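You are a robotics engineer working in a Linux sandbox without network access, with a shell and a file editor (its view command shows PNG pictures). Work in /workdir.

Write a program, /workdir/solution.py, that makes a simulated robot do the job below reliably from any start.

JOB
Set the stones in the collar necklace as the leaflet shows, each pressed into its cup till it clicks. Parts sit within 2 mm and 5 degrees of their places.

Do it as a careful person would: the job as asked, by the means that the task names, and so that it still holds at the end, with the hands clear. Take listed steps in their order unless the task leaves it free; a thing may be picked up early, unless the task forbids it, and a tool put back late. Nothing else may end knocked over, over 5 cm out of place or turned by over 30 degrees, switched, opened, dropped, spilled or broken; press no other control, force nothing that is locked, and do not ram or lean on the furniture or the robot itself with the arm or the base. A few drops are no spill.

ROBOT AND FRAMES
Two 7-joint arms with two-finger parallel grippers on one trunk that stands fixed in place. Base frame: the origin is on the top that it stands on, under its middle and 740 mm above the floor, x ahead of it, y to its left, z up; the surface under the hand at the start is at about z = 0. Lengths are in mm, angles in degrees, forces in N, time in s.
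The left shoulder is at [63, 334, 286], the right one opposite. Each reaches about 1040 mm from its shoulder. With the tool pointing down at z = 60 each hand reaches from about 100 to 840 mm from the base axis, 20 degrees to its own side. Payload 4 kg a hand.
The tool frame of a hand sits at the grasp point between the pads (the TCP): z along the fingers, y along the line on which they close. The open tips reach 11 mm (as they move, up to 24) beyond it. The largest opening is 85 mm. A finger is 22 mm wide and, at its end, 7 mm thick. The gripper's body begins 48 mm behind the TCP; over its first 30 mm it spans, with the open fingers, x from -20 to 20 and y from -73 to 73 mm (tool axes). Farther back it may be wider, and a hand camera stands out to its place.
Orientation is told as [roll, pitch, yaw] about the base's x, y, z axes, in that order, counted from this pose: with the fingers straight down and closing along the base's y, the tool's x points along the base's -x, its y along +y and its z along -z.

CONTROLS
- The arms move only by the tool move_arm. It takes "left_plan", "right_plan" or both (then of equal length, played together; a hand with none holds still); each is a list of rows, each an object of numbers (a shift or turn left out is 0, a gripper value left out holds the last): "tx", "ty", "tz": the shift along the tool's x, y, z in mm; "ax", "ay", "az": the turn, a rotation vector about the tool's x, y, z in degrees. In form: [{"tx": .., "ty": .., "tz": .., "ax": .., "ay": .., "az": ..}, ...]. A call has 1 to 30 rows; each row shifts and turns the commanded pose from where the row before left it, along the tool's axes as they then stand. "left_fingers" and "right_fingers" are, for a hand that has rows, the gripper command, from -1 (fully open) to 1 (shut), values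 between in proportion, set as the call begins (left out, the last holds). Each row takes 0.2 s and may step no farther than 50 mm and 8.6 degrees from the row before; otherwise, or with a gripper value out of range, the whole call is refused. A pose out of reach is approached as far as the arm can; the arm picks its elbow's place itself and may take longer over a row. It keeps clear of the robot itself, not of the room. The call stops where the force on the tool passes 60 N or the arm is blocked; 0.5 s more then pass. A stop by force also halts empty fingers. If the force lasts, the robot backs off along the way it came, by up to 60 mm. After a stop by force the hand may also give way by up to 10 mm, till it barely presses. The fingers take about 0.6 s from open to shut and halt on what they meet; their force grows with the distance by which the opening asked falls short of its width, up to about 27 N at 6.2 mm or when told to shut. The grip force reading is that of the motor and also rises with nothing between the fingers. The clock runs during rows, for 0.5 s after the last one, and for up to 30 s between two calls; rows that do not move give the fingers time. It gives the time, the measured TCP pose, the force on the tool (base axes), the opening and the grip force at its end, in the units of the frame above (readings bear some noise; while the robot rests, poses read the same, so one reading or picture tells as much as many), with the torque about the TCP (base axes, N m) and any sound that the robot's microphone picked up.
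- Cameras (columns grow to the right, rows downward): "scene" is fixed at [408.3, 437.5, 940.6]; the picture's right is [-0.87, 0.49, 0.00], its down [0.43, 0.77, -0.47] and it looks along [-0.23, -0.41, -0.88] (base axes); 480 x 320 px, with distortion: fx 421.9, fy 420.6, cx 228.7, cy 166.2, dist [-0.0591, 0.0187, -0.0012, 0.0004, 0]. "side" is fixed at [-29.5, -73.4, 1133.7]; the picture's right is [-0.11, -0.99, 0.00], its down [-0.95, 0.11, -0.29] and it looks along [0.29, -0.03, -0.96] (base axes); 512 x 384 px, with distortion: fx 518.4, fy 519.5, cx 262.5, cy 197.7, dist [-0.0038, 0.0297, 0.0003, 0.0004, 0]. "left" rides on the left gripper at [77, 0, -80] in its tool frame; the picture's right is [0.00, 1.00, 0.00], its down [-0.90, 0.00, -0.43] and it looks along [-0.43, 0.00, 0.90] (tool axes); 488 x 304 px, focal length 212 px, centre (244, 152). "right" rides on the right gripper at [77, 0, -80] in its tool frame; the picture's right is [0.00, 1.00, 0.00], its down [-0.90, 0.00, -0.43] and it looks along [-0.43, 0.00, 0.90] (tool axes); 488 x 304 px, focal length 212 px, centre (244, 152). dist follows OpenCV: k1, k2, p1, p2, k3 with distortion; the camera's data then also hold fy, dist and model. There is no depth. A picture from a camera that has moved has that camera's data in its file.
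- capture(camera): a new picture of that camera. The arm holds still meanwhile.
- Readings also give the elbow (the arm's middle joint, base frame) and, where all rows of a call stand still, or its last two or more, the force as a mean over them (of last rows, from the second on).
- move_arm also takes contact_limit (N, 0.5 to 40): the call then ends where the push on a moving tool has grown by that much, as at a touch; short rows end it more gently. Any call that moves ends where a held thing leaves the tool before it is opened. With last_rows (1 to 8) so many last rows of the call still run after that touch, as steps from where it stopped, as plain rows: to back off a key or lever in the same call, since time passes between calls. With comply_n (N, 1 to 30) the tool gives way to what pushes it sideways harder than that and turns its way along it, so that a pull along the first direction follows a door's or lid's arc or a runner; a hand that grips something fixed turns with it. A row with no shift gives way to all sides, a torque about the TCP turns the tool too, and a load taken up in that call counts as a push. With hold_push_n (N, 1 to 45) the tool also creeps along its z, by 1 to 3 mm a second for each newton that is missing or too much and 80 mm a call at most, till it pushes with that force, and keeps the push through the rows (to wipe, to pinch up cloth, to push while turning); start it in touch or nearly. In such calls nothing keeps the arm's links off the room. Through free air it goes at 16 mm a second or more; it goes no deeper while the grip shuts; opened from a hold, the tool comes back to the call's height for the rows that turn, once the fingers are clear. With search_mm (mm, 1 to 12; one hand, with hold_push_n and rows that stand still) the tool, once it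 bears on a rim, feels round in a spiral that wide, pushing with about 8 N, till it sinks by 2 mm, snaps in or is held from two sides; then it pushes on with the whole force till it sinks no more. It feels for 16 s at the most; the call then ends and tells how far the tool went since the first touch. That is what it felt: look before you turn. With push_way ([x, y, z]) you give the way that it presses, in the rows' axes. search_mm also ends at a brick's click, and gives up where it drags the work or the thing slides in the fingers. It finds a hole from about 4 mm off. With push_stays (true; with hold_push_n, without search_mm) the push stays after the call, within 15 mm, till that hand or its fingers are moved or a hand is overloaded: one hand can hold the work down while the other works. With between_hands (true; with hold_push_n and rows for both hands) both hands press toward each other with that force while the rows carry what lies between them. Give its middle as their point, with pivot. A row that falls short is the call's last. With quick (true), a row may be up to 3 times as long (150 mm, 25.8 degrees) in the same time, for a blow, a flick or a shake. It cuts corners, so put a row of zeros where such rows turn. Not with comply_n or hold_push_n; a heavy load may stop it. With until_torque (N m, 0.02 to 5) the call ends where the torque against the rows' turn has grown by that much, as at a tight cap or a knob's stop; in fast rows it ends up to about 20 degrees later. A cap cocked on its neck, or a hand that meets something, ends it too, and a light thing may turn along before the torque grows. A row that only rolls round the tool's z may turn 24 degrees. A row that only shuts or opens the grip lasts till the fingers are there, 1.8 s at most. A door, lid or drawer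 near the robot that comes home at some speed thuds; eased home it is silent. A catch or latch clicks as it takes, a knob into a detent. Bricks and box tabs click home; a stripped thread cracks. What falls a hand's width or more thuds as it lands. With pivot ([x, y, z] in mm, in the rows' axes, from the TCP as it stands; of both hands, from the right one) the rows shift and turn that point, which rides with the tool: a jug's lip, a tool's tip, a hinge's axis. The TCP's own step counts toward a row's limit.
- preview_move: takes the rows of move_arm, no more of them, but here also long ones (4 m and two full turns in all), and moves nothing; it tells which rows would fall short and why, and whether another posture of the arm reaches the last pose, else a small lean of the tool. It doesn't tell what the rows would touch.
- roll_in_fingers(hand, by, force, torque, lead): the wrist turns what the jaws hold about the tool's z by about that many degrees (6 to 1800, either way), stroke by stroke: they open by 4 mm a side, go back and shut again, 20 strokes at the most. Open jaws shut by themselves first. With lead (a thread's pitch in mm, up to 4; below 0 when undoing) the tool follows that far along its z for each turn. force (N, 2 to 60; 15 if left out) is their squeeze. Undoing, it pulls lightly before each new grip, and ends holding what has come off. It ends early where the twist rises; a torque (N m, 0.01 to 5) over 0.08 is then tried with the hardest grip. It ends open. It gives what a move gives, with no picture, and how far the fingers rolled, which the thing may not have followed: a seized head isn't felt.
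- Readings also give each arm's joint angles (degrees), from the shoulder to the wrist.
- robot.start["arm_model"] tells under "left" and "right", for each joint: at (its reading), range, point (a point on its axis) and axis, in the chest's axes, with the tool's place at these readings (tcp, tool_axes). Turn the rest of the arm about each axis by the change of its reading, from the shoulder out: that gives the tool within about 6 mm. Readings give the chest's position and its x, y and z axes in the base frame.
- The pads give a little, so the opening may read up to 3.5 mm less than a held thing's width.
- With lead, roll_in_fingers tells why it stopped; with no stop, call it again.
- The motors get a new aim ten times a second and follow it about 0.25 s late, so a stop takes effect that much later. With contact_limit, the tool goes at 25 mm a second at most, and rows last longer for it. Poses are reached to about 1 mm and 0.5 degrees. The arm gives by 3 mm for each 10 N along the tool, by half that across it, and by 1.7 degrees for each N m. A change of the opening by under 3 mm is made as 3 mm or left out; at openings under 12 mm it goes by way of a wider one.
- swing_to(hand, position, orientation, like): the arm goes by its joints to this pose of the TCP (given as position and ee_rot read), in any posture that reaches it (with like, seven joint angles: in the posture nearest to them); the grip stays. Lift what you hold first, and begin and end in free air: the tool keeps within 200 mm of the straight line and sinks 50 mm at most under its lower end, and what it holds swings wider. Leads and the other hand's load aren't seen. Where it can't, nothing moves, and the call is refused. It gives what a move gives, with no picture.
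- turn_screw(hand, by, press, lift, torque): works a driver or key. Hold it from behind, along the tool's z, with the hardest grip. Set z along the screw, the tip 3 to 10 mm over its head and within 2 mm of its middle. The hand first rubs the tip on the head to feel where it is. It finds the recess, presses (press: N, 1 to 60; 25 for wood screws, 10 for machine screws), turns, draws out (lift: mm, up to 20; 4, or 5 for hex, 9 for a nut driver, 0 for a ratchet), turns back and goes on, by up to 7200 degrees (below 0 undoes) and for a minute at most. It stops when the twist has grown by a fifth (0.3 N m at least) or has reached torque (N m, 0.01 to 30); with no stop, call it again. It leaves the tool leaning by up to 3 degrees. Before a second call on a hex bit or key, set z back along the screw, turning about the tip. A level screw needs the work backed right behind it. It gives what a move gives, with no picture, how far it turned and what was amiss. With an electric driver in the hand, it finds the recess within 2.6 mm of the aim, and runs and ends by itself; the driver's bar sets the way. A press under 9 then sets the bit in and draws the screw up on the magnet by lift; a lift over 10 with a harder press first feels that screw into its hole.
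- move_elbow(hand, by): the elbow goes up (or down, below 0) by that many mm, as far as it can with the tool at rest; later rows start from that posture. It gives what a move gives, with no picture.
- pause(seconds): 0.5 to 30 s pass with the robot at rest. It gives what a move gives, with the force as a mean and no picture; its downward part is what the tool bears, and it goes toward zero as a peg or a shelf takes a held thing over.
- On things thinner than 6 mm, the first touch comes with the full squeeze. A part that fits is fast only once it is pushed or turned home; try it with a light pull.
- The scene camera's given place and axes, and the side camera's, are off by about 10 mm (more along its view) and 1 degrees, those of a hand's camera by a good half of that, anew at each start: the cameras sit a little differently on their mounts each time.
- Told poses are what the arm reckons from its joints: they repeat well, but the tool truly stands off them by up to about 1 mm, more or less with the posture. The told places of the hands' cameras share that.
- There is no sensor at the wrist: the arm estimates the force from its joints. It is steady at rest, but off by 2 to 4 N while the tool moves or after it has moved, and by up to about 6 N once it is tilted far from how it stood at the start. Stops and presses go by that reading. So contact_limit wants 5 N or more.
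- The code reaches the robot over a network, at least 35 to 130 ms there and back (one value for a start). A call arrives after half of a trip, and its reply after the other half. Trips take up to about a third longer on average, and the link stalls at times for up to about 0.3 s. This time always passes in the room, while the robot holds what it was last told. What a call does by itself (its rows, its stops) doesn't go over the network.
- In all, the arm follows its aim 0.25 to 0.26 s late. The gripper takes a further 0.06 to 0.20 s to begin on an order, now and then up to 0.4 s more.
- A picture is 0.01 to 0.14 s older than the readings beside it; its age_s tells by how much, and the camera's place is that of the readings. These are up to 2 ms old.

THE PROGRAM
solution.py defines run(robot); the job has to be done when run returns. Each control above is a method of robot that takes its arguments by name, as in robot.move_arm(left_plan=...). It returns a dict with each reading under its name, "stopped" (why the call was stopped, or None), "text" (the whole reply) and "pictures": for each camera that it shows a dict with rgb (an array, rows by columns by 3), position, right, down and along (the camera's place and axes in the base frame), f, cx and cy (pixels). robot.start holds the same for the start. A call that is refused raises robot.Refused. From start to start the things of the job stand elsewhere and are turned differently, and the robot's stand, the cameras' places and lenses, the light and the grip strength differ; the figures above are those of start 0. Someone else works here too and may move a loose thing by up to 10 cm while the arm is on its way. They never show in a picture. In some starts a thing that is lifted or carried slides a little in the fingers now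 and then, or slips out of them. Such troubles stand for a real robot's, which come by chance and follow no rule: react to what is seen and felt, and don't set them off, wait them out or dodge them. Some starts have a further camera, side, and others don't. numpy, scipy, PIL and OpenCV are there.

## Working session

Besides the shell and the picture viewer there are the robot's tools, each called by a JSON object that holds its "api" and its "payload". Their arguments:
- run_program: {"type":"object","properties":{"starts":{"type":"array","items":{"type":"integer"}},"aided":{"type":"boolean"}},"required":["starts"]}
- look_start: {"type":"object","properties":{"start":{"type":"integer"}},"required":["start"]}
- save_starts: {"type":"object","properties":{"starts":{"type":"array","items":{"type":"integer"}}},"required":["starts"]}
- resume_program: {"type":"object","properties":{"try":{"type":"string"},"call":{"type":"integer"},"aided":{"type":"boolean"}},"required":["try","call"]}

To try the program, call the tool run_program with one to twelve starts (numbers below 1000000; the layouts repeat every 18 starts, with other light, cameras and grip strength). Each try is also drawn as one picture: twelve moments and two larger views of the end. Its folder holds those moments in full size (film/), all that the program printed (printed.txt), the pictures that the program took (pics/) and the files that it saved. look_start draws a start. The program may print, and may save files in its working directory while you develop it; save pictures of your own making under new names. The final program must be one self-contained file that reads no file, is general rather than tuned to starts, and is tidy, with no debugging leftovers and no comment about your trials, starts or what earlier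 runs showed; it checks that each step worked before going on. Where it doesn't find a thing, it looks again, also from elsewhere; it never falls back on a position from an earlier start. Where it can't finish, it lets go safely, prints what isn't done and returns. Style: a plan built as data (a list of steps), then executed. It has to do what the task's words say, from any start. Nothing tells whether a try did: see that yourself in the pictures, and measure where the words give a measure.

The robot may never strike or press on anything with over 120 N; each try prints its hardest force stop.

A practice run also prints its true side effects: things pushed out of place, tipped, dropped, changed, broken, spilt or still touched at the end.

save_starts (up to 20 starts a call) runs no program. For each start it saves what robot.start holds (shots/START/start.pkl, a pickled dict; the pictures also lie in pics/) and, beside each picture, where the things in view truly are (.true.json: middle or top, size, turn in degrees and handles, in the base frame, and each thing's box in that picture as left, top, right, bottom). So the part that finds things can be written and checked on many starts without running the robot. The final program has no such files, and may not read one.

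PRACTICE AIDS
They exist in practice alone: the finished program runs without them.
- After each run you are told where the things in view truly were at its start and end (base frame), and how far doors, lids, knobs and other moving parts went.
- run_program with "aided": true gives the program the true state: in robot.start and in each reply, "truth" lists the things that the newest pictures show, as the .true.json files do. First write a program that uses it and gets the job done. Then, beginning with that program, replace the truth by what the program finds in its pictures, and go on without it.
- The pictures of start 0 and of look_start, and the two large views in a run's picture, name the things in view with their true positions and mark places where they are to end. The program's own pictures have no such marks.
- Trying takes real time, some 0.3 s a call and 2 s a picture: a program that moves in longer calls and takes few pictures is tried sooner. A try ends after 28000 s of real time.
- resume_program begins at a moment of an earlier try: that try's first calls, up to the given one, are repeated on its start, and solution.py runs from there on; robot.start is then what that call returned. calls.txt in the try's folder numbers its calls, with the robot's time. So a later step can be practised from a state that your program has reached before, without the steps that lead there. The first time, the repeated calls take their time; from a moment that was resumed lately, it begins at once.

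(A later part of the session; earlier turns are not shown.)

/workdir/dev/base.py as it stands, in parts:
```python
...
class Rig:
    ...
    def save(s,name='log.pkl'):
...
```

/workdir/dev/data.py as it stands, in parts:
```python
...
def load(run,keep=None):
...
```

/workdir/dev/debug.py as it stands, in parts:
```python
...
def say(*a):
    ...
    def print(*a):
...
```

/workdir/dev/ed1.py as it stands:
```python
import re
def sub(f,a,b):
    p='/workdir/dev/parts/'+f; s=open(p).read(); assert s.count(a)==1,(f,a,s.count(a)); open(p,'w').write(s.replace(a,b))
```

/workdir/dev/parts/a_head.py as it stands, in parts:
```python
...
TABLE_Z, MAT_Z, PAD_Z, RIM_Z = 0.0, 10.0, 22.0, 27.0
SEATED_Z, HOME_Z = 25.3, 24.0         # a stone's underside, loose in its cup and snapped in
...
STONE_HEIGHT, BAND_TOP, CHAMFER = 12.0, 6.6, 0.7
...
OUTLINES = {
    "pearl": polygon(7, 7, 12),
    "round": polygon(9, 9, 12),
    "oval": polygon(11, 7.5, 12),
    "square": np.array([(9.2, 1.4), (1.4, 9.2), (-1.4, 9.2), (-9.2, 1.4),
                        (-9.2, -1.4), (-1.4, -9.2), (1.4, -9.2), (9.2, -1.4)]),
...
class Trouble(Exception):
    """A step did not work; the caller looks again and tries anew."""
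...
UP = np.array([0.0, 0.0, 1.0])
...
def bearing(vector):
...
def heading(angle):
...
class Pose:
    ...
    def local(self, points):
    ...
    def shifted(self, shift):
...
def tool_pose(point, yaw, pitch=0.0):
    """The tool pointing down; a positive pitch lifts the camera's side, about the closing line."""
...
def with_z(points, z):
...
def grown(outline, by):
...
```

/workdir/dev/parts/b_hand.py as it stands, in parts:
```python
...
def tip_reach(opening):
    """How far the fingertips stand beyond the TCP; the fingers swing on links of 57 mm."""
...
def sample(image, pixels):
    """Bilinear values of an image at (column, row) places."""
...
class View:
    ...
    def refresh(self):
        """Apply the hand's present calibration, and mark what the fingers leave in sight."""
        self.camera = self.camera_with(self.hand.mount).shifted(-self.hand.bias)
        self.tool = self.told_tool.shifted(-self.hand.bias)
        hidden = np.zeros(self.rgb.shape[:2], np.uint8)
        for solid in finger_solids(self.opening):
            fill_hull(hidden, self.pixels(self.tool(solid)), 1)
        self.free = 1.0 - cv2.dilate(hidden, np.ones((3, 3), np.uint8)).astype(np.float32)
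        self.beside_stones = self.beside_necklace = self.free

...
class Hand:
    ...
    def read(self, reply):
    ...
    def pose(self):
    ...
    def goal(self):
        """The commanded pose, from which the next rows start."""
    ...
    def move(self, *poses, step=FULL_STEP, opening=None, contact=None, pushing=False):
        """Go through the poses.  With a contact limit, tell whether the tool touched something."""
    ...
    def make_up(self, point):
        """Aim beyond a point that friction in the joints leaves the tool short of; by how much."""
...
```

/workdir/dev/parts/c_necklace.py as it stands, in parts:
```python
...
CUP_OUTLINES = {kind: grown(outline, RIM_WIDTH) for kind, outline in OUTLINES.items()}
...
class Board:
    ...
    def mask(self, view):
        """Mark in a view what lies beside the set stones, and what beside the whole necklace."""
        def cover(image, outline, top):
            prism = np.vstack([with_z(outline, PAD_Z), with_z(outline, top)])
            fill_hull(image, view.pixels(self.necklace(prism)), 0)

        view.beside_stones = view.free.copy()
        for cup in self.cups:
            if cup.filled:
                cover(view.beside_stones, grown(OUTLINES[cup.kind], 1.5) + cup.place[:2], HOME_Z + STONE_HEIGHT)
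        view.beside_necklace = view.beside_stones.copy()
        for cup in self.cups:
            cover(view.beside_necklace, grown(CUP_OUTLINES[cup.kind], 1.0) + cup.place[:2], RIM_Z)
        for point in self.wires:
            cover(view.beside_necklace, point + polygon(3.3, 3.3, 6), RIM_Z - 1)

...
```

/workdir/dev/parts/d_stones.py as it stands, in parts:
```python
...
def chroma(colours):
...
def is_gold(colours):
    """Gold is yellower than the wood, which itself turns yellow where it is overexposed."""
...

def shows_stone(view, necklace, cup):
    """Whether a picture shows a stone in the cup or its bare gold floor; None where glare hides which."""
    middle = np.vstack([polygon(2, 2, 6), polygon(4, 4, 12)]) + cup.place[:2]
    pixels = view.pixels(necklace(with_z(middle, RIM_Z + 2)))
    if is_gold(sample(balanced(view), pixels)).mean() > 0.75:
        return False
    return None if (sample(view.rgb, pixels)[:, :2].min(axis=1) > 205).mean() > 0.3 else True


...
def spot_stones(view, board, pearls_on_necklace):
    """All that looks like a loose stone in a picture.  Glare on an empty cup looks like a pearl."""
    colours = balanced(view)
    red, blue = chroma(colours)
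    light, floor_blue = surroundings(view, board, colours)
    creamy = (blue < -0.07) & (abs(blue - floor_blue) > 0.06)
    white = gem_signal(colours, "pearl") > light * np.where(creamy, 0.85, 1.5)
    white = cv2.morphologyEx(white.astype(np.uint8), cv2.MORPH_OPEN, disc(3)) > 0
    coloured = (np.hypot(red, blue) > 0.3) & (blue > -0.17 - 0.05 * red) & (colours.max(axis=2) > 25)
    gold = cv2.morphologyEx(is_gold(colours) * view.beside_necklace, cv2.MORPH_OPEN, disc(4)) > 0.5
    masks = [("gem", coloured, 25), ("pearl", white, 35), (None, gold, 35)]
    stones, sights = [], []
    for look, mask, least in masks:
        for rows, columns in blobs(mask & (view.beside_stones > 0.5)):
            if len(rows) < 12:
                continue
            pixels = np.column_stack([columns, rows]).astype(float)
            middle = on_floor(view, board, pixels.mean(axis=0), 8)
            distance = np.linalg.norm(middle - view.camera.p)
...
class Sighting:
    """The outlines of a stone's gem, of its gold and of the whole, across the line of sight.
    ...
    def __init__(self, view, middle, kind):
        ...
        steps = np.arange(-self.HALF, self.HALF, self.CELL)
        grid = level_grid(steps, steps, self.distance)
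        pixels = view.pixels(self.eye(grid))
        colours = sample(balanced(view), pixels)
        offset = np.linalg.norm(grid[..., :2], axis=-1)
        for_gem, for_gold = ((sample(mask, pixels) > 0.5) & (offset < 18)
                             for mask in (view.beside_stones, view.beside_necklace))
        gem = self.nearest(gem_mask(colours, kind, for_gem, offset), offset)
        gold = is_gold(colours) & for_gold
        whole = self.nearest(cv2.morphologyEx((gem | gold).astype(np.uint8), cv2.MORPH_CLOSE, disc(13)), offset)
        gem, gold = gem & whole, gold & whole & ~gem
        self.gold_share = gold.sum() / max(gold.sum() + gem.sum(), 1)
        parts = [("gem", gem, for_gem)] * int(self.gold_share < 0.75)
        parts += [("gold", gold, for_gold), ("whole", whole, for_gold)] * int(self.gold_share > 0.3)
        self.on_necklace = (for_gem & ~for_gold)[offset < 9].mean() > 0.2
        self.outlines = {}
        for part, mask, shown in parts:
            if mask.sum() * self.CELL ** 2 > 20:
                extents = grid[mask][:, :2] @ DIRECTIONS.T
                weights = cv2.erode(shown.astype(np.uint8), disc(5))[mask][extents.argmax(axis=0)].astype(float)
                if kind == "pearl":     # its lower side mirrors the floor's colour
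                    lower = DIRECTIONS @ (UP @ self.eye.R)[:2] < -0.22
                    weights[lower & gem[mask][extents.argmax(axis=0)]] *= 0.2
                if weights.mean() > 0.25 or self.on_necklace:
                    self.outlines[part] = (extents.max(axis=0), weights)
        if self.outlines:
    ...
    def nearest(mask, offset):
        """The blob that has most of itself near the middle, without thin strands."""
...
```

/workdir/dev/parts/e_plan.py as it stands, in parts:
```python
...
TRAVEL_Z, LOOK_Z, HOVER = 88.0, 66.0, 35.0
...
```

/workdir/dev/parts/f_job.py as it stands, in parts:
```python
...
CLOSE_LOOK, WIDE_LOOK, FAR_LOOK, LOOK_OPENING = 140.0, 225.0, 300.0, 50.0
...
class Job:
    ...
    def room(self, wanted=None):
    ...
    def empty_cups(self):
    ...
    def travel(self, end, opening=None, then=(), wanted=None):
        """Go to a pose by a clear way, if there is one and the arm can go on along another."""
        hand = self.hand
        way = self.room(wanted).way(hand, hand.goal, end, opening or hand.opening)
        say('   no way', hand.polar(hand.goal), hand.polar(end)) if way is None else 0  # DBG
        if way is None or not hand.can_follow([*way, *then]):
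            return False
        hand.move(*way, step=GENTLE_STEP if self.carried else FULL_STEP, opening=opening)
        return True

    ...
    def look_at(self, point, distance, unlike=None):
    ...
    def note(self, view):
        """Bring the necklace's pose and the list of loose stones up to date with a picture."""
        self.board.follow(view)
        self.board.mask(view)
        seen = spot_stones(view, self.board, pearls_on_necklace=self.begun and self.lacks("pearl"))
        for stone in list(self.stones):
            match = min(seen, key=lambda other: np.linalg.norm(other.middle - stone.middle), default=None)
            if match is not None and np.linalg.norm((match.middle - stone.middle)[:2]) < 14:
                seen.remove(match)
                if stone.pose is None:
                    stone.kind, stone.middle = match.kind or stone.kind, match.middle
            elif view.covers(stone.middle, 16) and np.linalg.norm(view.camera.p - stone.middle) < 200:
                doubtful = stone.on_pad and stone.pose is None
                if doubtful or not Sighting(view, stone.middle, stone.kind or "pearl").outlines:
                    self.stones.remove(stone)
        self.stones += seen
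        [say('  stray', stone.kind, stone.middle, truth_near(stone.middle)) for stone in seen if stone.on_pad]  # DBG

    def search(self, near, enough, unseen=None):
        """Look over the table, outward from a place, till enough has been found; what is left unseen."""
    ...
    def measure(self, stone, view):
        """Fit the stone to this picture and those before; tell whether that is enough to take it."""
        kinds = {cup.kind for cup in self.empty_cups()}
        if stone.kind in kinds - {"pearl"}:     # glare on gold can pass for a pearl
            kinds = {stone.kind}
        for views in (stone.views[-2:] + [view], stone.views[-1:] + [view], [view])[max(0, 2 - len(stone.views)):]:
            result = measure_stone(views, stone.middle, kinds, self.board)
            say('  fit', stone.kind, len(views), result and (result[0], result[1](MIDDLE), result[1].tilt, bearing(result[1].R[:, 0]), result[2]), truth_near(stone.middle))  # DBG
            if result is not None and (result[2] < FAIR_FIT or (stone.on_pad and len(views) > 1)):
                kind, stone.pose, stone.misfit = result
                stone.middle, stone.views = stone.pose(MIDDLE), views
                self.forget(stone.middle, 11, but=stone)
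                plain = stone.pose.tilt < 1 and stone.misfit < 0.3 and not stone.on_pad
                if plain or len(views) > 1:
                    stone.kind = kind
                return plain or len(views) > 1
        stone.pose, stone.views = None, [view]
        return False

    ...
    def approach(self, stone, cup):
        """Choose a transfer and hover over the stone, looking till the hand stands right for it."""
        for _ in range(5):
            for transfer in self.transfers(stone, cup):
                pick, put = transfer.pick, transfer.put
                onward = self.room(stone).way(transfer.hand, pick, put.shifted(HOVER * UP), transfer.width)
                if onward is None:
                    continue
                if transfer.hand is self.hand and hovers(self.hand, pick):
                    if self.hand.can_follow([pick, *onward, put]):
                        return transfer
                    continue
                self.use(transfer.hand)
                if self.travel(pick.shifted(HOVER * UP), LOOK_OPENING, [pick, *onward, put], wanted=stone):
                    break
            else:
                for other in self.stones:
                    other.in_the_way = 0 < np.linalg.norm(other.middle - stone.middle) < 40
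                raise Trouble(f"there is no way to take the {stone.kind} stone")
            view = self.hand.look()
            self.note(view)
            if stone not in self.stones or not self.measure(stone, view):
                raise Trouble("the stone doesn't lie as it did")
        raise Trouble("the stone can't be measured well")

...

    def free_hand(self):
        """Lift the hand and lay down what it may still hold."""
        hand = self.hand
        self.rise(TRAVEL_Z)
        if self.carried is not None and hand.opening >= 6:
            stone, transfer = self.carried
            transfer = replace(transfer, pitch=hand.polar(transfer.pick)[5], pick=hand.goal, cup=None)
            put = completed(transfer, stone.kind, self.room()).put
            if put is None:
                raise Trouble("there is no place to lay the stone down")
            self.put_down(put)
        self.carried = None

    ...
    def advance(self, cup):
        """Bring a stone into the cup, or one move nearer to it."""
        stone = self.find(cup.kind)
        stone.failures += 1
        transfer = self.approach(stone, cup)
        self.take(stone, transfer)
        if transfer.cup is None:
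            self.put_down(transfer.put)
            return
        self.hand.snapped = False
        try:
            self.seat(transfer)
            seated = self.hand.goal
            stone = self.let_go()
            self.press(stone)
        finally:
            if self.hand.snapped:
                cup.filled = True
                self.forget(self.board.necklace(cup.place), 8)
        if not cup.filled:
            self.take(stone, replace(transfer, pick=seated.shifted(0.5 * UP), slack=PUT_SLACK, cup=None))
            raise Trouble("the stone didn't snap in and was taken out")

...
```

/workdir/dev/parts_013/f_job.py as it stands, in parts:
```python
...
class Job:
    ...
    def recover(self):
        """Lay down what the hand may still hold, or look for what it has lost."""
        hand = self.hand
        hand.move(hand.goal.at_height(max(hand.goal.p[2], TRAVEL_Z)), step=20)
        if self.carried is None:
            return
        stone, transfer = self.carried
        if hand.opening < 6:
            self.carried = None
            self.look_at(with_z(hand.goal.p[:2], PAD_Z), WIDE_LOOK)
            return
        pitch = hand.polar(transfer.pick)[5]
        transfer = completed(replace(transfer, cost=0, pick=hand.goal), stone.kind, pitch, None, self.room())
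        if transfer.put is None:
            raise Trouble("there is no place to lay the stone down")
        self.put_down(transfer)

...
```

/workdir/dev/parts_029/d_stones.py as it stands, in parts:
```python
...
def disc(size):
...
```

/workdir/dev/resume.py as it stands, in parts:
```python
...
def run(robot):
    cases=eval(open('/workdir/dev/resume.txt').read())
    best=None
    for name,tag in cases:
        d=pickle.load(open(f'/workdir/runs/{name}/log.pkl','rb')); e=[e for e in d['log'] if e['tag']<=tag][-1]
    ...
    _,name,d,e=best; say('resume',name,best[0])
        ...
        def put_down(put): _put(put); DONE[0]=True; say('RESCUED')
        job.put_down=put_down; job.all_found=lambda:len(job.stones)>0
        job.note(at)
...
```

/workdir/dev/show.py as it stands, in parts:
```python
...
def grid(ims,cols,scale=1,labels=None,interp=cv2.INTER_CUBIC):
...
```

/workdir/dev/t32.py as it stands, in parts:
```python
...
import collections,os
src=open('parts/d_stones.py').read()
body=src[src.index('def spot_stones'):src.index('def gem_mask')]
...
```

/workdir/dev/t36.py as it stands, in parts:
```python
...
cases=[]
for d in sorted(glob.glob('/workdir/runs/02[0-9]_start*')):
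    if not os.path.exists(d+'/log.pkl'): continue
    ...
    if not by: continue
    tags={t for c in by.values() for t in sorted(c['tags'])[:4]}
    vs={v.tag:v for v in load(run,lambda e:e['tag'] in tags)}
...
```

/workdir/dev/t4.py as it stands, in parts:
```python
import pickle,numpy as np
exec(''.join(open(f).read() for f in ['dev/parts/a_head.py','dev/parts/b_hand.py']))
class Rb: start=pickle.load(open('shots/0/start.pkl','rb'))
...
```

```bash
cd /workdir/dev; cat > ed2.py <<'E'
from ed1 import sub
sub('d_stones.py','''def shows_stone(''','''def is_coloured(colours):
    """Whether a colour is that of a gem other than the pearl."""
    red, blue = chroma(colours)
    return (np.hypot(red, blue) > 0.3) & (blue > -0.17 - 0.05 * red) & (colours.max(axis=-1) > 25)


def shows_stone(''')
sub('d_stones.py','''    coloured = (np.hypot(red, blue) > 0.3) & (blue > -0.17 - 0.05 * red) & (colours.max(axis=2) > 25)
''','')
sub('d_stones.py','masks = [("gem", coloured, 25)','masks = [("gem", is_coloured(colours), 25)')
sub('d_stones.py','''        whole = self.nearest(cv2.morphologyEx((gem | gold).astype(np.uint8), cv2.MORPH_CLOSE, disc(13)), offset)
''','''        self.on_necklace = (for_gem & ~for_gold)[offset < 9].mean() > 0.2
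        whole = gem | gold | (is_coloured(colours) & for_gem & self.on_necklace)
        whole = self.nearest(cv2.morphologyEx(whole.astype(np.uint8), cv2.MORPH_CLOSE, disc(13)), offset)
''')
sub('d_stones.py','''        self.on_necklace = (for_gem & ~for_gold)[offset < 9].mean() > 0.2
        self.outlines = {}
''','''        self.outlines = {}
''')
E
cp -r parts parts_031; python ed2.py; python t37.py; cat > t38.py <<'E'
from data import *
ims=[]
for run,tags,p,kind in [('031_start111',(4,7,10,13,25,28,31,71,92,104,117,125),(325,-137,31),'oval')]:
    for v in load(run,lambda e:e['tag'] in tags):
        v.board.mask(v); s=Sighting(v,np.array(p,float),kind); c,gem,gold=s.debug
        im=np.clip(c,0,255).astype(np.uint8).copy()
        for m,col in ((gem,(255,0,0)),(gold,(0,255,0))):
            cv2.drawContours(im,cv2.findContours(m.astype(np.uint8),cv2.RETR_LIST,cv2.CHAIN_APPROX_NONE)[0],-1,col,1)
        ims.append(cv2.resize(im,(240,240))); print(run,v.tag,{k:w.mean().round(2) for k,(e,w) in s.outlines.items()},gold.sum()/16,gem.sum()/16,s.on_necklace)
save('a.png',grid(ims,4))
E
python t38.py
```

```text
9_start117 364 round [136.3 16.4 31.0] 24 ((ro 3) (ro 1) (ro 3) (ro 3)) ((1.19 -0.25 22.80 0.05) (1.80 -0.39 21.41 0.06) (2.58 0.71 15.01 0.22))
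9_start117 808 oval [87.8 -40.8 29.0] 90 ((ov 3) (No 5) (No 5) (ov 3)) ((1.33 0.24 120.11 0.62) (5.74 0.22 110.30 0.45) (1.71 1.33 79.24 0.34))
9_start121 620 round [63.2 -67.2 30.0] 147 ((No 3) (No 5) (No 3) (No 5)) ((3.51 -1.11 166.33 0.09) None (3.55 -0.95 163.02 0.12))
69 158 none 1 >2.5 4 >4 1 median 1.0684052118770673 tilt>15 18 z>1.5 16
031_start111 4 {'gold': np.float64(0.31), 'whole': np.float64(0.31)} 152.8125 0.0 True
031_start111 7 {'gold': np.float64(0.47), 'whole': np.float64(0.44)} 167.0625 0.0 False
031_start111 10 {'gold': np.float64(0.53), 'whole': np.float64(0.53)} 116.0625 0.0 False
031_start111 13 {'gold': np.float64(0.0), 'whole': np.float64(0.0)} 26.1875 0.0 True
031_start111 25 {'gold': np.float64(0.33), 'whole': np.float64(0.33)} 188.6875 0.0 False
031_start111 28 {'gold': np.float64(0.0), 'whole': np.float64(0.25)} 120.9375 0.0 True
031_start111 31 {'gold': np.float64(0.0), 'whole': np.float64(0.0)} 23.875 0.0 True
031_start111 71 {'gold': np.float64(0.14), 'whole': np.float64(0.28)} 115.9375 0.0 True
031_start111 92 {'gold': np.float64(0.03), 'whole': np.float64(0.25)} 105.875 0.0 True
031_start111 104 {'gold': np.float64(0.0), 'whole': np.float64(0.0)} 23.8125 0.0 True
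031_start111 117 {'gold': np.float64(0.28), 'whole': np.float64(0.31)} 75.5625 0.0 True
031_start111 125 {'gold': np.float64(0.03), 'whole': np.float64(0.14)} 68.9375 0.0 True
```

View /workdir/dev/a.png

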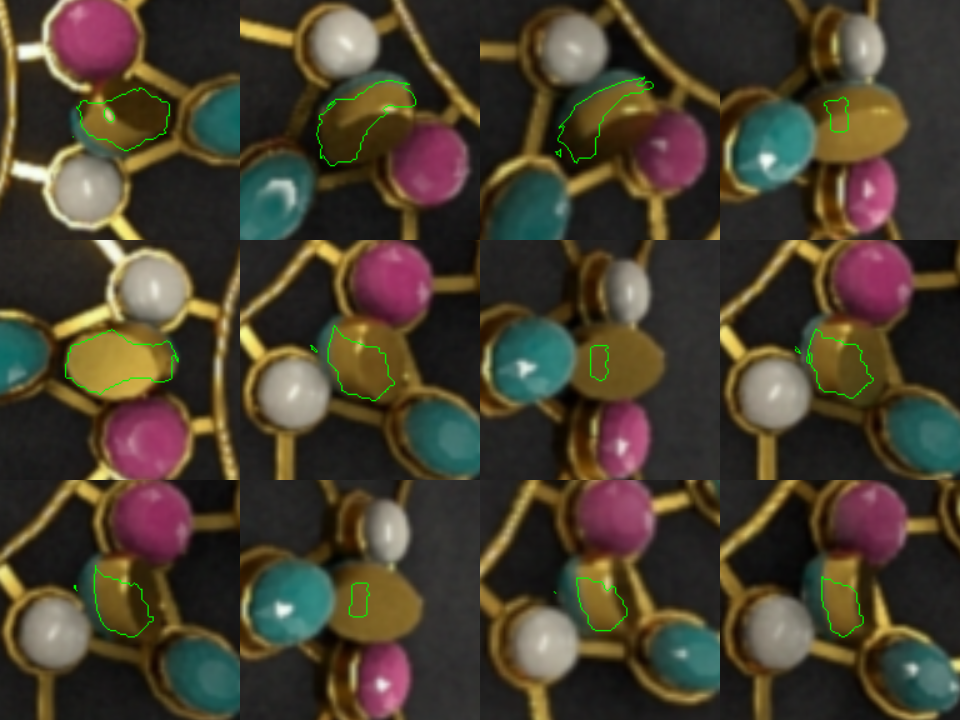

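```bash
cd /workdir/dev; sed -i "s#runs/02\[0-9\]_start\*#runs/0[23][0-9]_start*#; s/sorted(c\['tags'\])\[:4\]/sorted(c['tags'])[:(4 if run<'030' else 14)]/g" t36.py; python t36.py; python t37.py; cp -r parts parts_032; cat > ed2.py <<'E'
from ed1 import sub
sub('c_necklace.py','''        view.beside_stones = view.free.copy()
        for cup in self.cups:
            if cup.filled:
                cover(view.beside_stones, grown(OUTLINES[cup.kind], 1.5) + cup.place[:2], HOME_Z + STONE_HEIGHT)
        view.beside_necklace = view.beside_stones.copy()
        for cup in self.cups:
            cover(view.beside_necklace, grown(CUP_OUTLINES[cup.kind], 1.0) + cup.place[:2], RIM_Z)
''','''        view.beside_stones, view.beside_empty_cups = view.free.copy(), view.free.copy()
        for cup in self.cups:
            if cup.filled:
                cover(view.beside_stones, grown(OUTLINES[cup.kind], 1.5) + cup.place[:2], HOME_Z + STONE_HEIGHT)
        view.beside_necklace = view.beside_stones.copy()
        for cup in self.cups:
            for image in [view.beside_necklace] + [view.beside_empty_cups] * (not cup.filled):
                cover(image, grown(CUP_OUTLINES[cup.kind], 1.0) + cup.place[:2], RIM_Z)
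''')
sub('b_hand.py','self.beside_stones = self.beside_necklace = self.free','self.beside_stones = self.beside_empty_cups = self.beside_necklace = self.free')
sub('d_stones.py','''        gold = is_gold(colours) & for_gold
''','''        gold = is_gold(colours)
        broad = cv2.morphologyEx(gold * sample(view.beside_empty_cups, pixels), cv2.MORPH_OPEN, disc(37)) > 0.5
        gold &= for_gold | (broad & (offset < 18))      # what is broad is neither wire nor rim
''')
sub('d_stones.py','''        self.on_necklace = (for_gem & ~for_gold)[offset < 9].mean() > 0.2
''','''        self.on_necklace = (~for_gold & (sample(view.free, pixels) > 0.5))[offset < 9].mean() > 0.2
''')
E
python ed2.py; python t37.py; python t38.py >/dev/null
```

```text
72
9_start117 364 round [136.3 16.4 31.0] 24 ((ro 3) (ro 1) (ro 3) (ro 3)) ((1.19 -0.25 22.80 0.05) (1.80 -0.39 21.41 0.06) (2.58 0.71 15.01 0.22))
9_start117 808 oval [87.8 -40.8 29.0] 90 ((ov 3) (No 5) (No 5) (ov 3)) ((1.33 0.24 120.11 0.62) (5.74 0.22 110.30 0.45) (1.71 1.33 79.24 0.34))
9_start121 620 round [63.2 -67.2 30.0] 147 ((No 3) (No 5) (No 3) (No 5)) ((3.51 -1.11 166.33 0.09) None (3.55 -0.95 163.02 0.12))
0_start111 4 oval [76.6 16.4 31.0] 126 ((No 2) (No 2) None (No 2) (No 1) (No 2) (No 2)) ((2.08 -1.31 151.45 0.06) (3.39 -2.47 175.88 0.03) (1.11 -1.66 159.83 0.05) None (0.58 -0.81 140.95 0.14) (1.07 -1.69 162.86 0.04))
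1_start111 4 oval [76.5 16.6 31.0] 126 ((No 2) (No 1) (No 2) None (No 2) (No 3) None (No 2) (No 2) (No 2) None (No 2) (No 3) (No 2)) ((0.54 -1.48 173.04 0.14) (1.14 -0.82 137.52 0.29) (1.47 -1.26 136.11 0.19) (0.71 -1.66 162.84 0.02) (2.32 -1.94 172.81 0.07) None (0.14 -1.03 151.49 0.06) (0.99 -0.61 143.88 0.15) (0.12 -0.40 134.34 0.06) None None (0.78 -1.47 156.43 0.08) (0.71 -1.68 167.99 0.15))
1_start111 68 oval [78.1 15.4 31.0] 142 ((No 1) (No 3) (No 1) None (No 1) (No 0) (No 1) (No 1) (No 1) (No 1) (No 2)) ((2.38 -2.13 169.80 0.05) (2.23 -1.84 164.81 0.07) None (0.93 -1.81 163.88 0.02) (1.70 -1.65 173.98 0.16) (2.20 -1.82 174.54 0.15) (2.32 -2.48 178.03 0.04) (2.84 -2.33 172.40 0.03) (1.78 -1.77 163.96 0.03) (2.67 -2.30 178.38 0.04))
72 187 none 6 >2.5 7 >4 1 median 1.1085622465908176 tilt>15 43 z>1.5 36
9_start111 493 oval [76.7 16.8 31.0] 126 ((No 2) (No 2) (No 2) (No 2)) ((4.71 0.05 153.41 0.55) (1.44 -1.22 148.45 0.09) (2.94 -1.41 164.20 0.14))
9_start113 656 oval [73.0 44.7 30.0] 84 ((No 5) (ov 2) (No 5) (ov 2)) ((3.76 4.92 138.94 1.70) (7.55 9.35 149.57 2.52) (1.84 0.90 99.68 2.11))
9_start117 364 round [136.3 16.4 31.0] 24 ((ro 3) (ro 1) (ro 3) (ro 3)) ((1.19 -0.25 22.80 0.05) (1.80 -0.39 21.41 0.06) (2.58 0.71 15.01 0.22))
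9_start117 808 oval [87.8 -40.8 29.0] 90 ((ov 3) (No 5) (No 5) (ov 3)) ((1.33 0.24 120.11 0.62) (5.74 0.22 110.30 0.45) (1.37 1.42 84.95 0.65))
9_start121 620 round [63.2 -67.2 30.0] 147 ((No 3) (No 5) (No 3) (No 5)) ((1.61 1.06 163.42 0.29) None (2.92 -0.95 162.41 0.26))
0_start111 4 oval [76.6 16.4 31.0] 126 ((No 2) (No 2) None (No 2) (No 1) (No 2) (No 2)) ((4.59 0.51 137.18 0.59) (1.17 -0.32 149.17 0.06) (3.03 0.64 152.39 0.49) (4.01 4.69 138.54 1.23) (4.76 4.07 148.75 1.49) (3.98 -1.17 146.87 0.85))
1_start111 4 oval [76.5 16.6 31.0] 126 ((No 2) (No 1) (No 2) None (No 2) (No 3) None (No 2) (No 2) (No 2) None (No 2) (No 3) (No 2)) ((4.11 5.02 146.25 0.58) (2.76 -0.37 167.55 0.32) (2.90 0.86 138.64 0.32) (2.80 1.05 143.58 0.39) (3.13 -0.46 158.24 0.55) (2.07 0.96 168.41 0.34) (1.66 0.12 152.24 0.35) (4.63 3.69 142.55 0.57) (4.59 4.26 135.32 0.56) (4.20 1.96 163.68 0.47) (1.98 1.27 154.28 0.38) (3.87 1.86 137.47 0.74) (3.72 3.04 136.80 0.45))
1_start111 68 oval [78.1 15.4 31.0] 142 ((No 1) (No 3) (No 1) None (No 1) (No 0) (No 1) (No 1) (No 1) (No 1) (No 2)) ((4.59 1.94 154.42 0.72) (3.39 3.20 159.29 0.43) (2.65 1.46 144.07 0.26) (3.38 1.22 150.73 0.72) (1.97 1.76 139.55 0.83) (2.35 2.20 151.42 0.73) (4.57 5.97 142.59 0.75) (3.50 -1.15 156.56 0.61) (3.92 1.99 140.06 0.40) (4.56 -0.53 145.65 0.47))
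72 187 none 1 >2.5 30 >4 13 median 1.2193800823401046 tilt>15 34 z>1.5 31
```

View /workdir/dev/a.png

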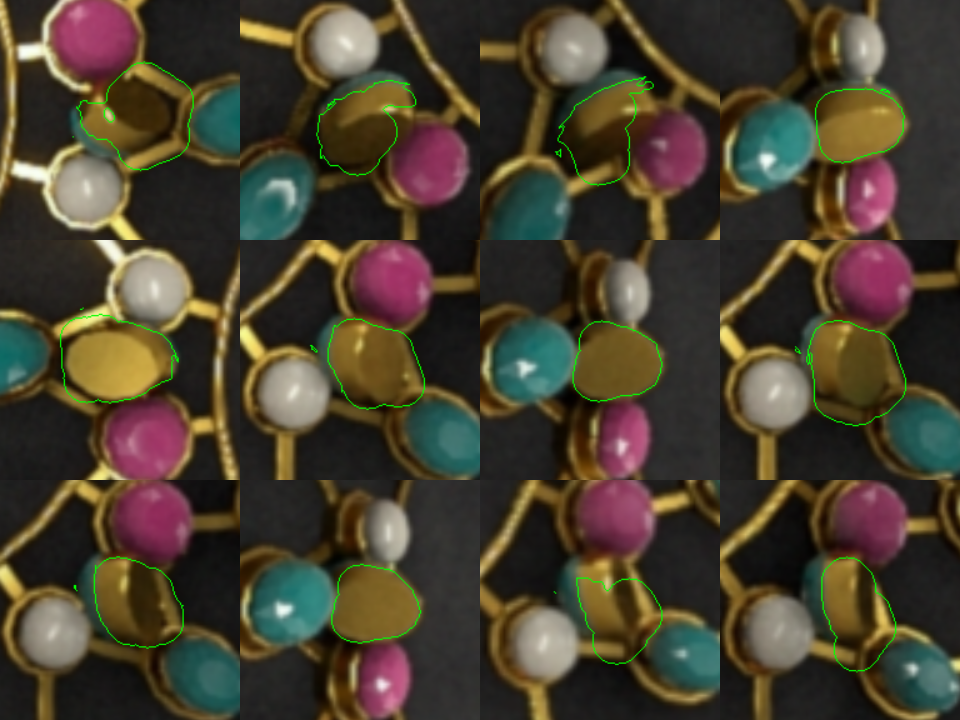

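```bash
cd /workdir/dev; rm -r parts; cp -r parts_032 parts; cat > ed2.py <<'E'
from ed1 import sub
sub('f_job.py','''        kinds = {cup.kind for cup in self.empty_cups()}
        if stone.kind in kinds - {"pearl"}:     # glare on gold can pass for a pearl
            kinds = {stone.kind}
''','''        kinds = {cup.kind for cup in self.empty_cups()}
        if stone.kind in kinds - {"pearl"}:     # glare on gold can pass for a pearl
            kinds = {stone.kind}
        elif stone.on_pad:
            kinds = set(filter(self.lacks, kinds)) or kinds
''')
sub('f_job.py','''                raise Trouble(f"there is no way to take the {stone.kind} stone")
''','''                raise Trouble(f"there is no way to take the {stone.kind} stone")
            if stone.on_pad:    # the necklace hides too much of it in a slanting view
                return transfer
''')
sub('f_job.py','''        self.stones.remove(stone)
        self.carried = stone, transfer
        transfer.held = transfer.held.shifted(hand.pose.local(pick.p) * [1, 0, 1])
        if hand.opening < 6 or (transfer.cup and not -2.0 < hand.opening - transfer.width < 1.6):
''','''        if hand.opening < 6:
            raise Trouble("the fingers shut on nothing")
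        self.stones.remove(stone)
        self.carried = stone, transfer
        transfer.held = transfer.held.shifted(hand.pose.local(pick.p) * [1, 0, 1])
        if transfer.cup and not -2.0 < hand.opening - transfer.width < 1.6:
''')
E
python ed2.py; python - <<'E'
s=open('/workdir/dev/resume.py').read()
s=s.replace("job.all_found=lambda:len(job.stones)>0","job.all_found=lambda:len(job.stones)>0; job.lacks=lambda k:k==job.empty_cups()[0].kind")
open('/workdir/dev/resume.py','w').write(s)
E
./build.sh dev/resume.py
```

```text
1989 solution.py
```

{"api": "resume_program", "payload": {"try": "029_start111", "call": 493, "aided": true}}

```text
start 111: the program ran to its end; ended at 1109 s after 310 calls; force stops 0; side effects: none; picture: runs/032_start111/film.png
truly, at the start (base frame, mm): pearl stone middle [234.0, 262.0, 6.0], turned 155.0 degrees; round stone middle [246.0, -301.0, 16.0], turned 7.0 degrees; pearl stone middle [171.0, 210.0, 6.0], turned 91.0 degrees; round stone middle [168.0, -256.0, 6.0], turned 117.0 degrees; pearl stone middle [175.0, -5.0, 6.0], turned -173.0 degrees; round stone middle [233.0, -429.0, 16.0], turned -31.0 degrees; pearl stone middle [259.0, 219.0, 16.0], turned 171.0 degrees; oval stone middle [244.0, 146.0, 16.0], turned -107.0 degrees; square stone middle [136.0, 75.0, 6.0], turned -105.0 degrees; oval stone middle [287.0, -377.0, 16.0], turned -124.0 degrees; oval stone middle [287.0, -429.0, 16.0], turned -131.0 degrees; square stone middle [162.0, 147.0, 6.0], turned 137.0 degrees; oval stone middle [233.0, -377.0, 16.0], turned -145.0 degrees; hexagon stone middle [250.0, 73.0, 16.0], turned -60.0 degrees; teardrop stone middle [288.0, -273.0, 16.0], turned -88.0 degrees; necklace leaflet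 middle [610.0, -122.0, 133.0], turned -91.0 degrees
truly, at the end (base frame, mm): pearl stone middle [375.0, -53.0, 30.0], turned 121.0 degrees; round stone middle [329.0, -124.0, 30.0], turned 30.0 degrees; pearl stone middle [376.0, -195.0, 30.0], turned 40.0 degrees; round stone middle [351.0, -178.0, 30.0], turned 150.0 degrees; pearl stone middle [335.0, -154.0, 30.0], turned 179.0 degrees; round stone middle [350.0, -70.0, 30.0], turned -60.0 degrees; pearl stone middle [334.0, -95.0, 30.0], turned 142.0 degrees; oval stone middle [326.0, -140.0, 31.0], turned 155.0 degrees; square stone middle [136.0, 75.0, 6.0], turned -105.0 degrees; oval stone middle [302.0, -145.0, 30.0], turned -90.0 degrees; oval stone middle [287.0, -429.0, 16.0], turned -131.0 degrees; square stone middle [162.0, 147.0, 6.0], turned 137.0 degrees; oval stone middle [302.0, -104.0, 30.0], turned -90.0 degrees; hexagon stone middle [250.0, 73.0, 16.0], turned -60.0 degrees; teardrop stone middle [288.0, -273.0, 16.0], turned -88.0 degrees; collar necklace middle [345.0, -124.0, 25.0], turned -90.0 degrees
```

```bash
cd /workdir; cut -c1-170 runs/032_start111/dbg.txt | grep -v searched | sed '/RESCUED/q' | head -60
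```

```text
#0 resume 029_start111 0.28
#1   stray None [323.9 -137.7 28.0] T:oval [326.0, -137.0, 31.0] y72.0 t126
#1 CUP oval
#4   fit None 1 (oval [323.6 -137.9 28.8] 180.00 -155.78 0.05) T:oval [326.0, -137.0, 31.0] y72.0 t126
#7   fit None 2 (oval [323.7 -137.7 30.4] 149.67 -164.70 0.06) T:oval [326.0, -137.0, 31.0] y72.0 t126
#7   plan rescue ((l 10.20 0 291) (l 10.50 0 281) (l 10.60 0 271) (l 10.70 -20 290) (l 10.90 0 111) (l 11.20 0 101)) 20
#12   took [0.86 -0.12 2.82] gap 0.00 17.01 held [-2.62 0.13 25.2] pitch 0.00 -0.00 (83.00 50.40 40.10 87.20 -36.80 55.70 -82.20)
#12 PRINT Trouble at "set oval": the fingers shut on nothing.
#17   fit oval 1 (oval [324.0 -136.7 28.8] 180.00 13.72 0.02) T:oval [324.0, -138.0, 30.0] y103.0 t142
#20   fit oval 2 (oval [323.7 -137.1 30.1] 144.04 13.76 0.02) T:oval [324.0, -138.0, 30.0] y103.0 t142
#20   plan rescue ((r 9.50 -40 95) (l 10.70 -20 190) (r 11.20 -20 95) (r 11.30 -20 274) (l 11.50 20 191) (r 11.90 20 94)) 15
#20 switch to right
#28    made up [-1.20 1.05 -1.18] [-0.30 -0.25 0.32]
#30   took [6.60 -2.75 4.98] gap 0.00 20.39 held [3.49 0.24 23.8] pitch -40.00 -40.00 (-21.70 51.40 -38.10 115.10 -7.90 41.90 -53.40)
#30 PRINT Trouble at "set oval": the fingers shut on nothing.
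#32    STOP stopped in row 3 (right hand): the held thing left the tool; the commanded pose is now the (1.00 0.80 0.50) (0.10 -0.30 1.00) (-35.90 -31.50 71.40 110.20 29.8
#32 PRINT Trouble at "set oval": stopped in row 3 (right hand): the held thing left the tool; the commanded pose is now the measured one.
#39   fit oval 1 (oval [323.5 -136.3 28.8] 180.00 12.30 0.02) T:oval [324.0, -137.0, 30.0] y64.0 t124
#42   fit oval 2 (oval [323.7 -136.9 30.0] 157.80 12.42 0.05) T:oval [324.0, -137.0, 30.0] y64.0 t124
#42   plan rescue ((r 10.60 -20 274) (r 11.50 -40 273) (r 11.60 20 94) (r 11.60 -40 95) (l 12.10 -40 72) (l 12.30 20 191)) 20
#47   took [1.12 -0.40 2.07] gap 15.60 20.46 held [11.3 0.10 20.3] pitch -20.00 -20.00 (17.20 46.50 -54.60 125.50 67.50 61.80 10.80)
#49    STOP stopped in row 3 (right hand): the held thing left the tool; the commanded pose is now the (0.90 0.70 0.70) (1.30 0.00 -0.40) (-35.90 -31.40 71.50 110.10 29.8
#49 PRINT Trouble at "set oval": stopped in row 3 (right hand): the held thing left the tool; the commanded pose is now the measured one.
#54   stray None [322.5 -135.9 28.0] T:oval [321.0, -136.0, 30.0] y74.0 t146
#57   fit None 1 (oval [321.4 -137.1 28.8] 180.00 -177.41 0.14) T:oval [321.0, -136.0, 30.0] y74.0 t146
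#60   fit None 2 (oval [322.3 -137.2 30.8] 137.80 168.22 0.09) T:oval [321.0, -136.0, 30.0] y74.0 t146
#60   plan rescue ((l 10.00 -20 82) (l 10.00 20 262) (l 11.40 -20 72) (l 11.40 20 252) (r 11.40 0 174) (r 11.70 0 164)) 20
#60 switch to left
#70    made up [-0.93 -0.32 -1.02] [0.17 0.78 -0.12]
#72   took [-1.47 -0.58 2.32] gap 0.00 17.50 held [3.26 -0.78 23.6] pitch -20.00 -20.00 (78.00 47.00 8.50 88.20 18.90 47.50 74.70)
#72 PRINT Trouble at "set oval": the fingers shut on nothing.
#77   fit oval 1 (oval [325.2 -139.9 28.8] 180.00 -175.02 0.03) T:oval [324.0, -138.0, 30.0] y105.0 t136
#80   fit oval 2 (oval [325.2 -138.6 30.0] 164.70 -175.01 0.03) T:oval [324.0, -138.0, 30.0] y105.0 t136
#80   plan rescue ((l 8.00 -40 72) (l 8.30 40 252) (r 10.10 -40 96) (l 10.40 -20 261) (l 10.80 -40 82) (l 10.90 20 81)) 20
#85   took [-2.10 -2.13 4.36] gap 0.00 15.11 held [1.10 -0.10 23.5] pitch -40.00 -40.00 (95.80 51.90 19.20 94.10 37.10 44.30 57.70)
#85 PRINT Trouble at "set oval": the fingers shut on nothing.
#92   fit oval 1 (oval [326.5 -139.2 29.5] 138.83 5.58 0.11) T:oval [325.0, -137.0, 30.0] y131.0 t122
#95   fit oval 2 (oval [326.0 -138.4 30.8] 136.99 -176.85 0.05) T:oval [325.0, -137.0, 30.0] y131.0 t122
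#95   plan rescue ((l 10.20 -20 310) (l 10.40 20 130) (l 10.50 -20 130) (l 10.60 0 280) (l 10.70 -40 310) (l 10.80 0 290)) 20
#100   took [1.95 0.21 4.98] gap 0.00 20.56 held [2.83 -0.67 24.4] pitch -20.00 -20.00 (77.40 48.20 43.80 101.00 -67.90 53.90 -67.40)
#100 PRINT Trouble at "set oval": the fingers shut on nothing.
#102    STOP stopped in row 3 (left hand): the held thing left the tool; the commanded pose is now the  (0.80 -0.10 -1.60) (0.50 -0.40 0.80) (79.00 46.00 46.40 100.20 -65
#102 PRINT Trouble at "set oval": stopped in row 3 (left hand): the held thing left the tool; the commanded pose is now the measured one.
#107   fit oval 1 (oval [325.0 -138.4 29.4] 114.55 -175.94 0.13) T:oval [324.0, -137.0, 30.0] y130.0 t112
#110   fit oval 2 (oval [325.4 -138.3 30.7] 105.69 -171.40 0.14) T:oval [324.0, -137.0, 30.0] y130.0 t112
#110   plan rescue ((l 12.00 -20 130) (l 13.30 40 130) (l 13.40 -40 310) (r 13.50 -40 96) (r 13.60 -40 213) (l 13.60 -40 131)) 17
#115   took [2.17 1.92 6.34] gap 0.00 20.53 held [14.7 -1.14 21.6] pitch -20.00 -20.00 (76.60 56.30 19.20 67.70 -1.50 72.00 46.80)
#115 PRINT Trouble at "set oval": the fingers shut on nothing.
#117    STOP stopped in row 3 (left hand): the held thing left the tool; the commanded pose is now the  (0.90 -0.10 0.30) (0.60 -0.40 0.80) (77.30 54.40 20.50 66.90 -2.30
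#117 PRINT Trouble at "set oval": stopped in row 3 (left hand): the held thing left the tool; the commanded pose is now the measured one.
#122   fit oval 1 (oval [325.6 -138.1 29.4] 114.55 -176.96 0.13) T:oval [324.0, -137.0, 30.0] y118.0 t112
#125   fit oval 2 (oval [324.7 -138.6 30.2] 113.99 -2.72 0.12) T:oval [324.0, -137.0, 30.0] y118.0 t112
#125   plan rescue ((l 12.90 -40 310) (l 13.10 -20 310) (l 13.50 20 130) (l 13.70 -40 320) (r 13.70 -40 213) (r 13.90 -20 214)) 17
#130   took [3.20 2.30 4.01] gap 0.00 21.37 held [4.05 0.62 26.9] pitch -40.00 -40.00 (60.20 48.90 32.20 110.50 -88.90 59.90 -36.60)
#130 PRINT Trouble at "set oval": the fingers shut on nothing.
#132    STOP stopped in row 3 (left hand): the held thing left the tool; the commanded pose is now the  (-0.20 0.20 -1.00) (0.40 -0.30 1.00) (61.20 45.10 33.00 110.20 -85
#132 PRINT Trouble at "set oval": stopped in row 3 (left hand): the held thing left the tool; the commanded pose is now the measured one.
#132 STEP check
#139   check 8 1 0
#142   check 1 0 0
```

```bash
cd /workdir/dev; cat > ed2.py <<'E'
from ed1 import sub
sub('f_job.py','''    def free_hand(self):
''','''    def brush_out(self, stone):
        """Push a stone that is wedged between set stones over their tops, into the neck ring."""
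        hand = self.hand
        way = heading(bearing(self.board.necklace.p - stone.middle) + 20 * (stone.failures % 3 - 1))
        point = with_z((stone.middle - 22 * way)[:2], HOME_Z + STONE_HEIGHT + 0.8 + tip_reach(0))
        for start in sorted((tool_pose(point, bearing(way) + side) for side in (90, -90)), key=hand.strain):
            end = start.shifted(60 * way)
            if self.travel(start.shifted(HOVER * UP), 0, [start, end]):
                hand.move(start.shifted(6 * UP), step=10)
                start = start.shifted(hand.make_up(start.p + 6 * UP))
                hand.move(start, step=2, contact=7)
                hand.move(hand.goal.shifted(60 * way), step=4, contact=15)
                say('  brushed', hand.pose.p - end.p, hand.force)  # DBG
                hand.move(hand.goal.shifted(HOVER * UP - 3 * way))
                self.stones.remove(stone)
                self.look_at(end.p - tip_reach(0) * UP, WIDE_LOOK)
                return
        raise Trouble("there is no way to free the stone")

    def free_hand(self):
''')
sub('f_job.py','''        stone.failures += 1
''','''        stone.failures += 1
        if stone.on_pad and stone.failures > 0:
            self.brush_out(stone)
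            return
''')
sub('f_job.py','''        way = self.room(wanted).way(hand, hand.goal, end, opening or hand.opening)
''','''        way = self.room(wanted).way(hand, hand.goal, end, max(opening or 0, hand.opening))
''') if 0 else 0
E
python ed2.py; ./build.sh dev/resume.py
```

```text
2011 solution.py
```

{"api": "resume_program", "payload": {"try": "029_start111", "call": 493, "aided": true}}

```text
start 111: the program ran to its end; ended at 4057 s after 3088 calls; force stops 0; side effects: none; picture: runs/033_start111/film.png
truly, at the start (base frame, mm): pearl stone middle [234.0, 262.0, 6.0], turned 155.0 degrees; round stone middle [246.0, -301.0, 16.0], turned 7.0 degrees; pearl stone middle [171.0, 210.0, 6.0], turned 91.0 degrees; round stone middle [168.0, -256.0, 6.0], turned 117.0 degrees; pearl stone middle [175.0, -5.0, 6.0], turned -173.0 degrees; round stone middle [233.0, -429.0, 16.0], turned -31.0 degrees; pearl stone middle [259.0, 219.0, 16.0], turned 171.0 degrees; oval stone middle [244.0, 146.0, 16.0], turned -107.0 degrees; square stone middle [136.0, 75.0, 6.0], turned -105.0 degrees; oval stone middle [287.0, -377.0, 16.0], turned -124.0 degrees; oval stone middle [287.0, -429.0, 16.0], turned -131.0 degrees; square stone middle [162.0, 147.0, 6.0], turned 137.0 degrees; oval stone middle [233.0, -377.0, 16.0], turned -145.0 degrees; hexagon stone middle [250.0, 73.0, 16.0], turned -60.0 degrees; teardrop stone middle [288.0, -273.0, 16.0], turned -88.0 degrees; necklace leaflet middle [610.0, -122.0, 133.0], turned -91.0 degrees
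truly, at the end (base frame, mm): pearl stone middle [381.0, -48.0, 30.0], turned 121.0 degrees; round stone middle [335.0, -120.0, 30.0], turned 30.0 degrees; pearl stone middle [382.0, -191.0, 30.0], turned 40.0 degrees; round stone middle [357.0, -174.0, 30.0], turned 150.0 degrees; pearl stone middle [341.0, -149.0, 31.0], turned 125.0 degrees; round stone middle [356.0, -65.0, 30.0], turned -61.0 degrees; pearl stone middle [340.0, -90.0, 30.0], turned 142.0 degrees; oval stone middle [345.0, -135.0, 30.0], turned 96.0 degrees; square stone middle [136.0, 75.0, 6.0], turned -105.0 degrees; oval stone middle [308.0, -140.0, 30.0], turned -90.0 degrees; oval stone middle [287.0, -429.0, 16.0], turned -131.0 degrees; square stone middle [162.0, 147.0, 6.0], turned 137.0 degrees; oval stone middle [308.0, -100.0, 30.0], turned -90.0 degrees; hexagon stone middle [250.0, 73.0, 16.0], turned -60.0 degrees; teardrop stone middle [288.0, -273.0, 16.0], turned -88.0 degrees; collar necklace middle [352.0, -120.0, 25.0], turned -90.0 degrees
```

```bash
cd /workdir; cut -c1-170 runs/033_start111/dbg.txt | grep -v searched | sed '/RESCUED/q' | head -40
```

```text
#0 resume 029_start111 0.28
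#1   stray None [323.8 -137.7 28.0] T:oval [326.0, -137.0, 31.0] y72.0 t126
#1 CUP oval
#4   fit None 1 (oval [323.8 -137.6 28.8] 180.00 -160.62 0.05) T:oval [326.0, -137.0, 31.0] y72.0 t126
#7   fit None 2 (oval [323.1 -137.7 30.1] 160.68 -172.74 0.07) T:oval [326.0, -137.0, 31.0] y72.0 t126
#12   brushed [0.14 0.56 -1.00] [0.50 -1.10 -0.60]
#16   stray None [326.8 -137.0 28.0] T:oval [327.0, -136.0, 32.0] y104.0 t157
#19   fit None 1 (oval [328.2 -136.8 29.5] 138.83 10.45 0.23) T:oval [327.0, -136.0, 32.0] y104.0 t157
#22   fit None 2 (oval [329.6 -136.0 33.3] 164.54 -162.21 0.24) T:oval [327.0, -136.0, 32.0] y104.0 t157
#27    HEARD pop
#27   brushed [1.36 1.10 -0.40] [1.00 -0.10 0.30]
#31   stray None [335.0 -135.6 28.0] T:oval [337.0, -135.0, 30.0] y95.0 t162
#34   check 8 2 0
#37   check 2 0 0
#40   fit None 1 (oval [338.2 -134.2 28.8] 180.00 -164.44 0.15) T:oval [337.0, -135.0, 30.0] y95.0 t162
#43   fit None 2 (oval [339.0 -135.0 31.8] 171.93 15.75 0.08) T:oval [337.0, -135.0, 30.0] y95.0 t162
#48   brushed [-46.2 -13.2 5.10] [0.60 -0.70 0.00]
#52   stray None [335.5 -135.8 28.0] T:oval [337.0, -135.0, 30.0] y94.0 t161
#55   fit None 1 (oval [338.8 -134.6 28.8] 180.00 -164.93 0.18) T:oval [337.0, -135.0, 30.0] y94.0 t161
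#58   fit None 2 (oval [337.6 -134.6 31.1] 165.57 16.10 0.12) T:oval [337.0, -135.0, 30.0] y94.0 t161
#63   brushed [-42.1 -12.2 6.50] [0.10 -0.30 0.20]
#67   stray None [335.2 -136.1 28.0] T:oval [337.0, -135.0, 30.0] y95.0 t160
#70   fit None 1 None T:oval [337.0, -135.0, 30.0] y95.0 t160
#73   fit None 2 None T:oval [337.0, -135.0, 30.0] y95.0 t160
#73   fit None 1 (oval [335.7 -133.5 29.4] 114.55 170.02 0.09) T:oval [337.0, -135.0, 30.0] y95.0 t160
#76   fit None 2 None T:oval [337.0, -135.0, 30.0] y95.0 t160
#76   fit None 1 (oval [337.2 -133.5 28.8] 180.00 -176.06 0.03) T:oval [337.0, -135.0, 30.0] y95.0 t160
#79   fit None 2 (oval [337.4 -135.2 31.2] 156.90 174.94 0.12) T:oval [337.0, -135.0, 30.0] y95.0 t160
#84   brushed [-44.6 -12.2 4.80] [0.90 -0.90 -0.60]
#88   stray None [335.5 -136.0 28.0] T:oval [337.0, -135.0, 30.0] y96.0 t161
#91   fit None 1 None T:oval [337.0, -135.0, 30.0] y96.0 t161
#94   fit None 2 None T:oval [337.0, -135.0, 30.0] y96.0 t161
#94   fit None 1 None T:oval [337.0, -135.0, 30.0] y96.0 t161
#97   fit None 2 None T:oval [337.0, -135.0, 30.0] y96.0 t161
#97   fit None 1 (oval [336.2 -135.9 28.8] 180.00 103.34 0.09) T:oval [337.0, -135.0, 30.0] y96.0 t161
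#100   fit None 2 (oval [338.6 -134.9 31.4] 160.39 0.59 0.06) T:oval [337.0, -135.0, 30.0] y96.0 t161
#104    made up [0.55 0.35 -1.40] [0.35 0.15 -0.40]
#106   brushed [-46.0 -12.5 5.40] [1.20 -0.20 0.20]
#110   stray None [335.6 -135.9 28.0] T:oval [337.0, -135.0, 30.0] y93.0 t162
#113   fit None 1 None T:oval [337.0, -135.0, 30.0] y93.0 t162
```

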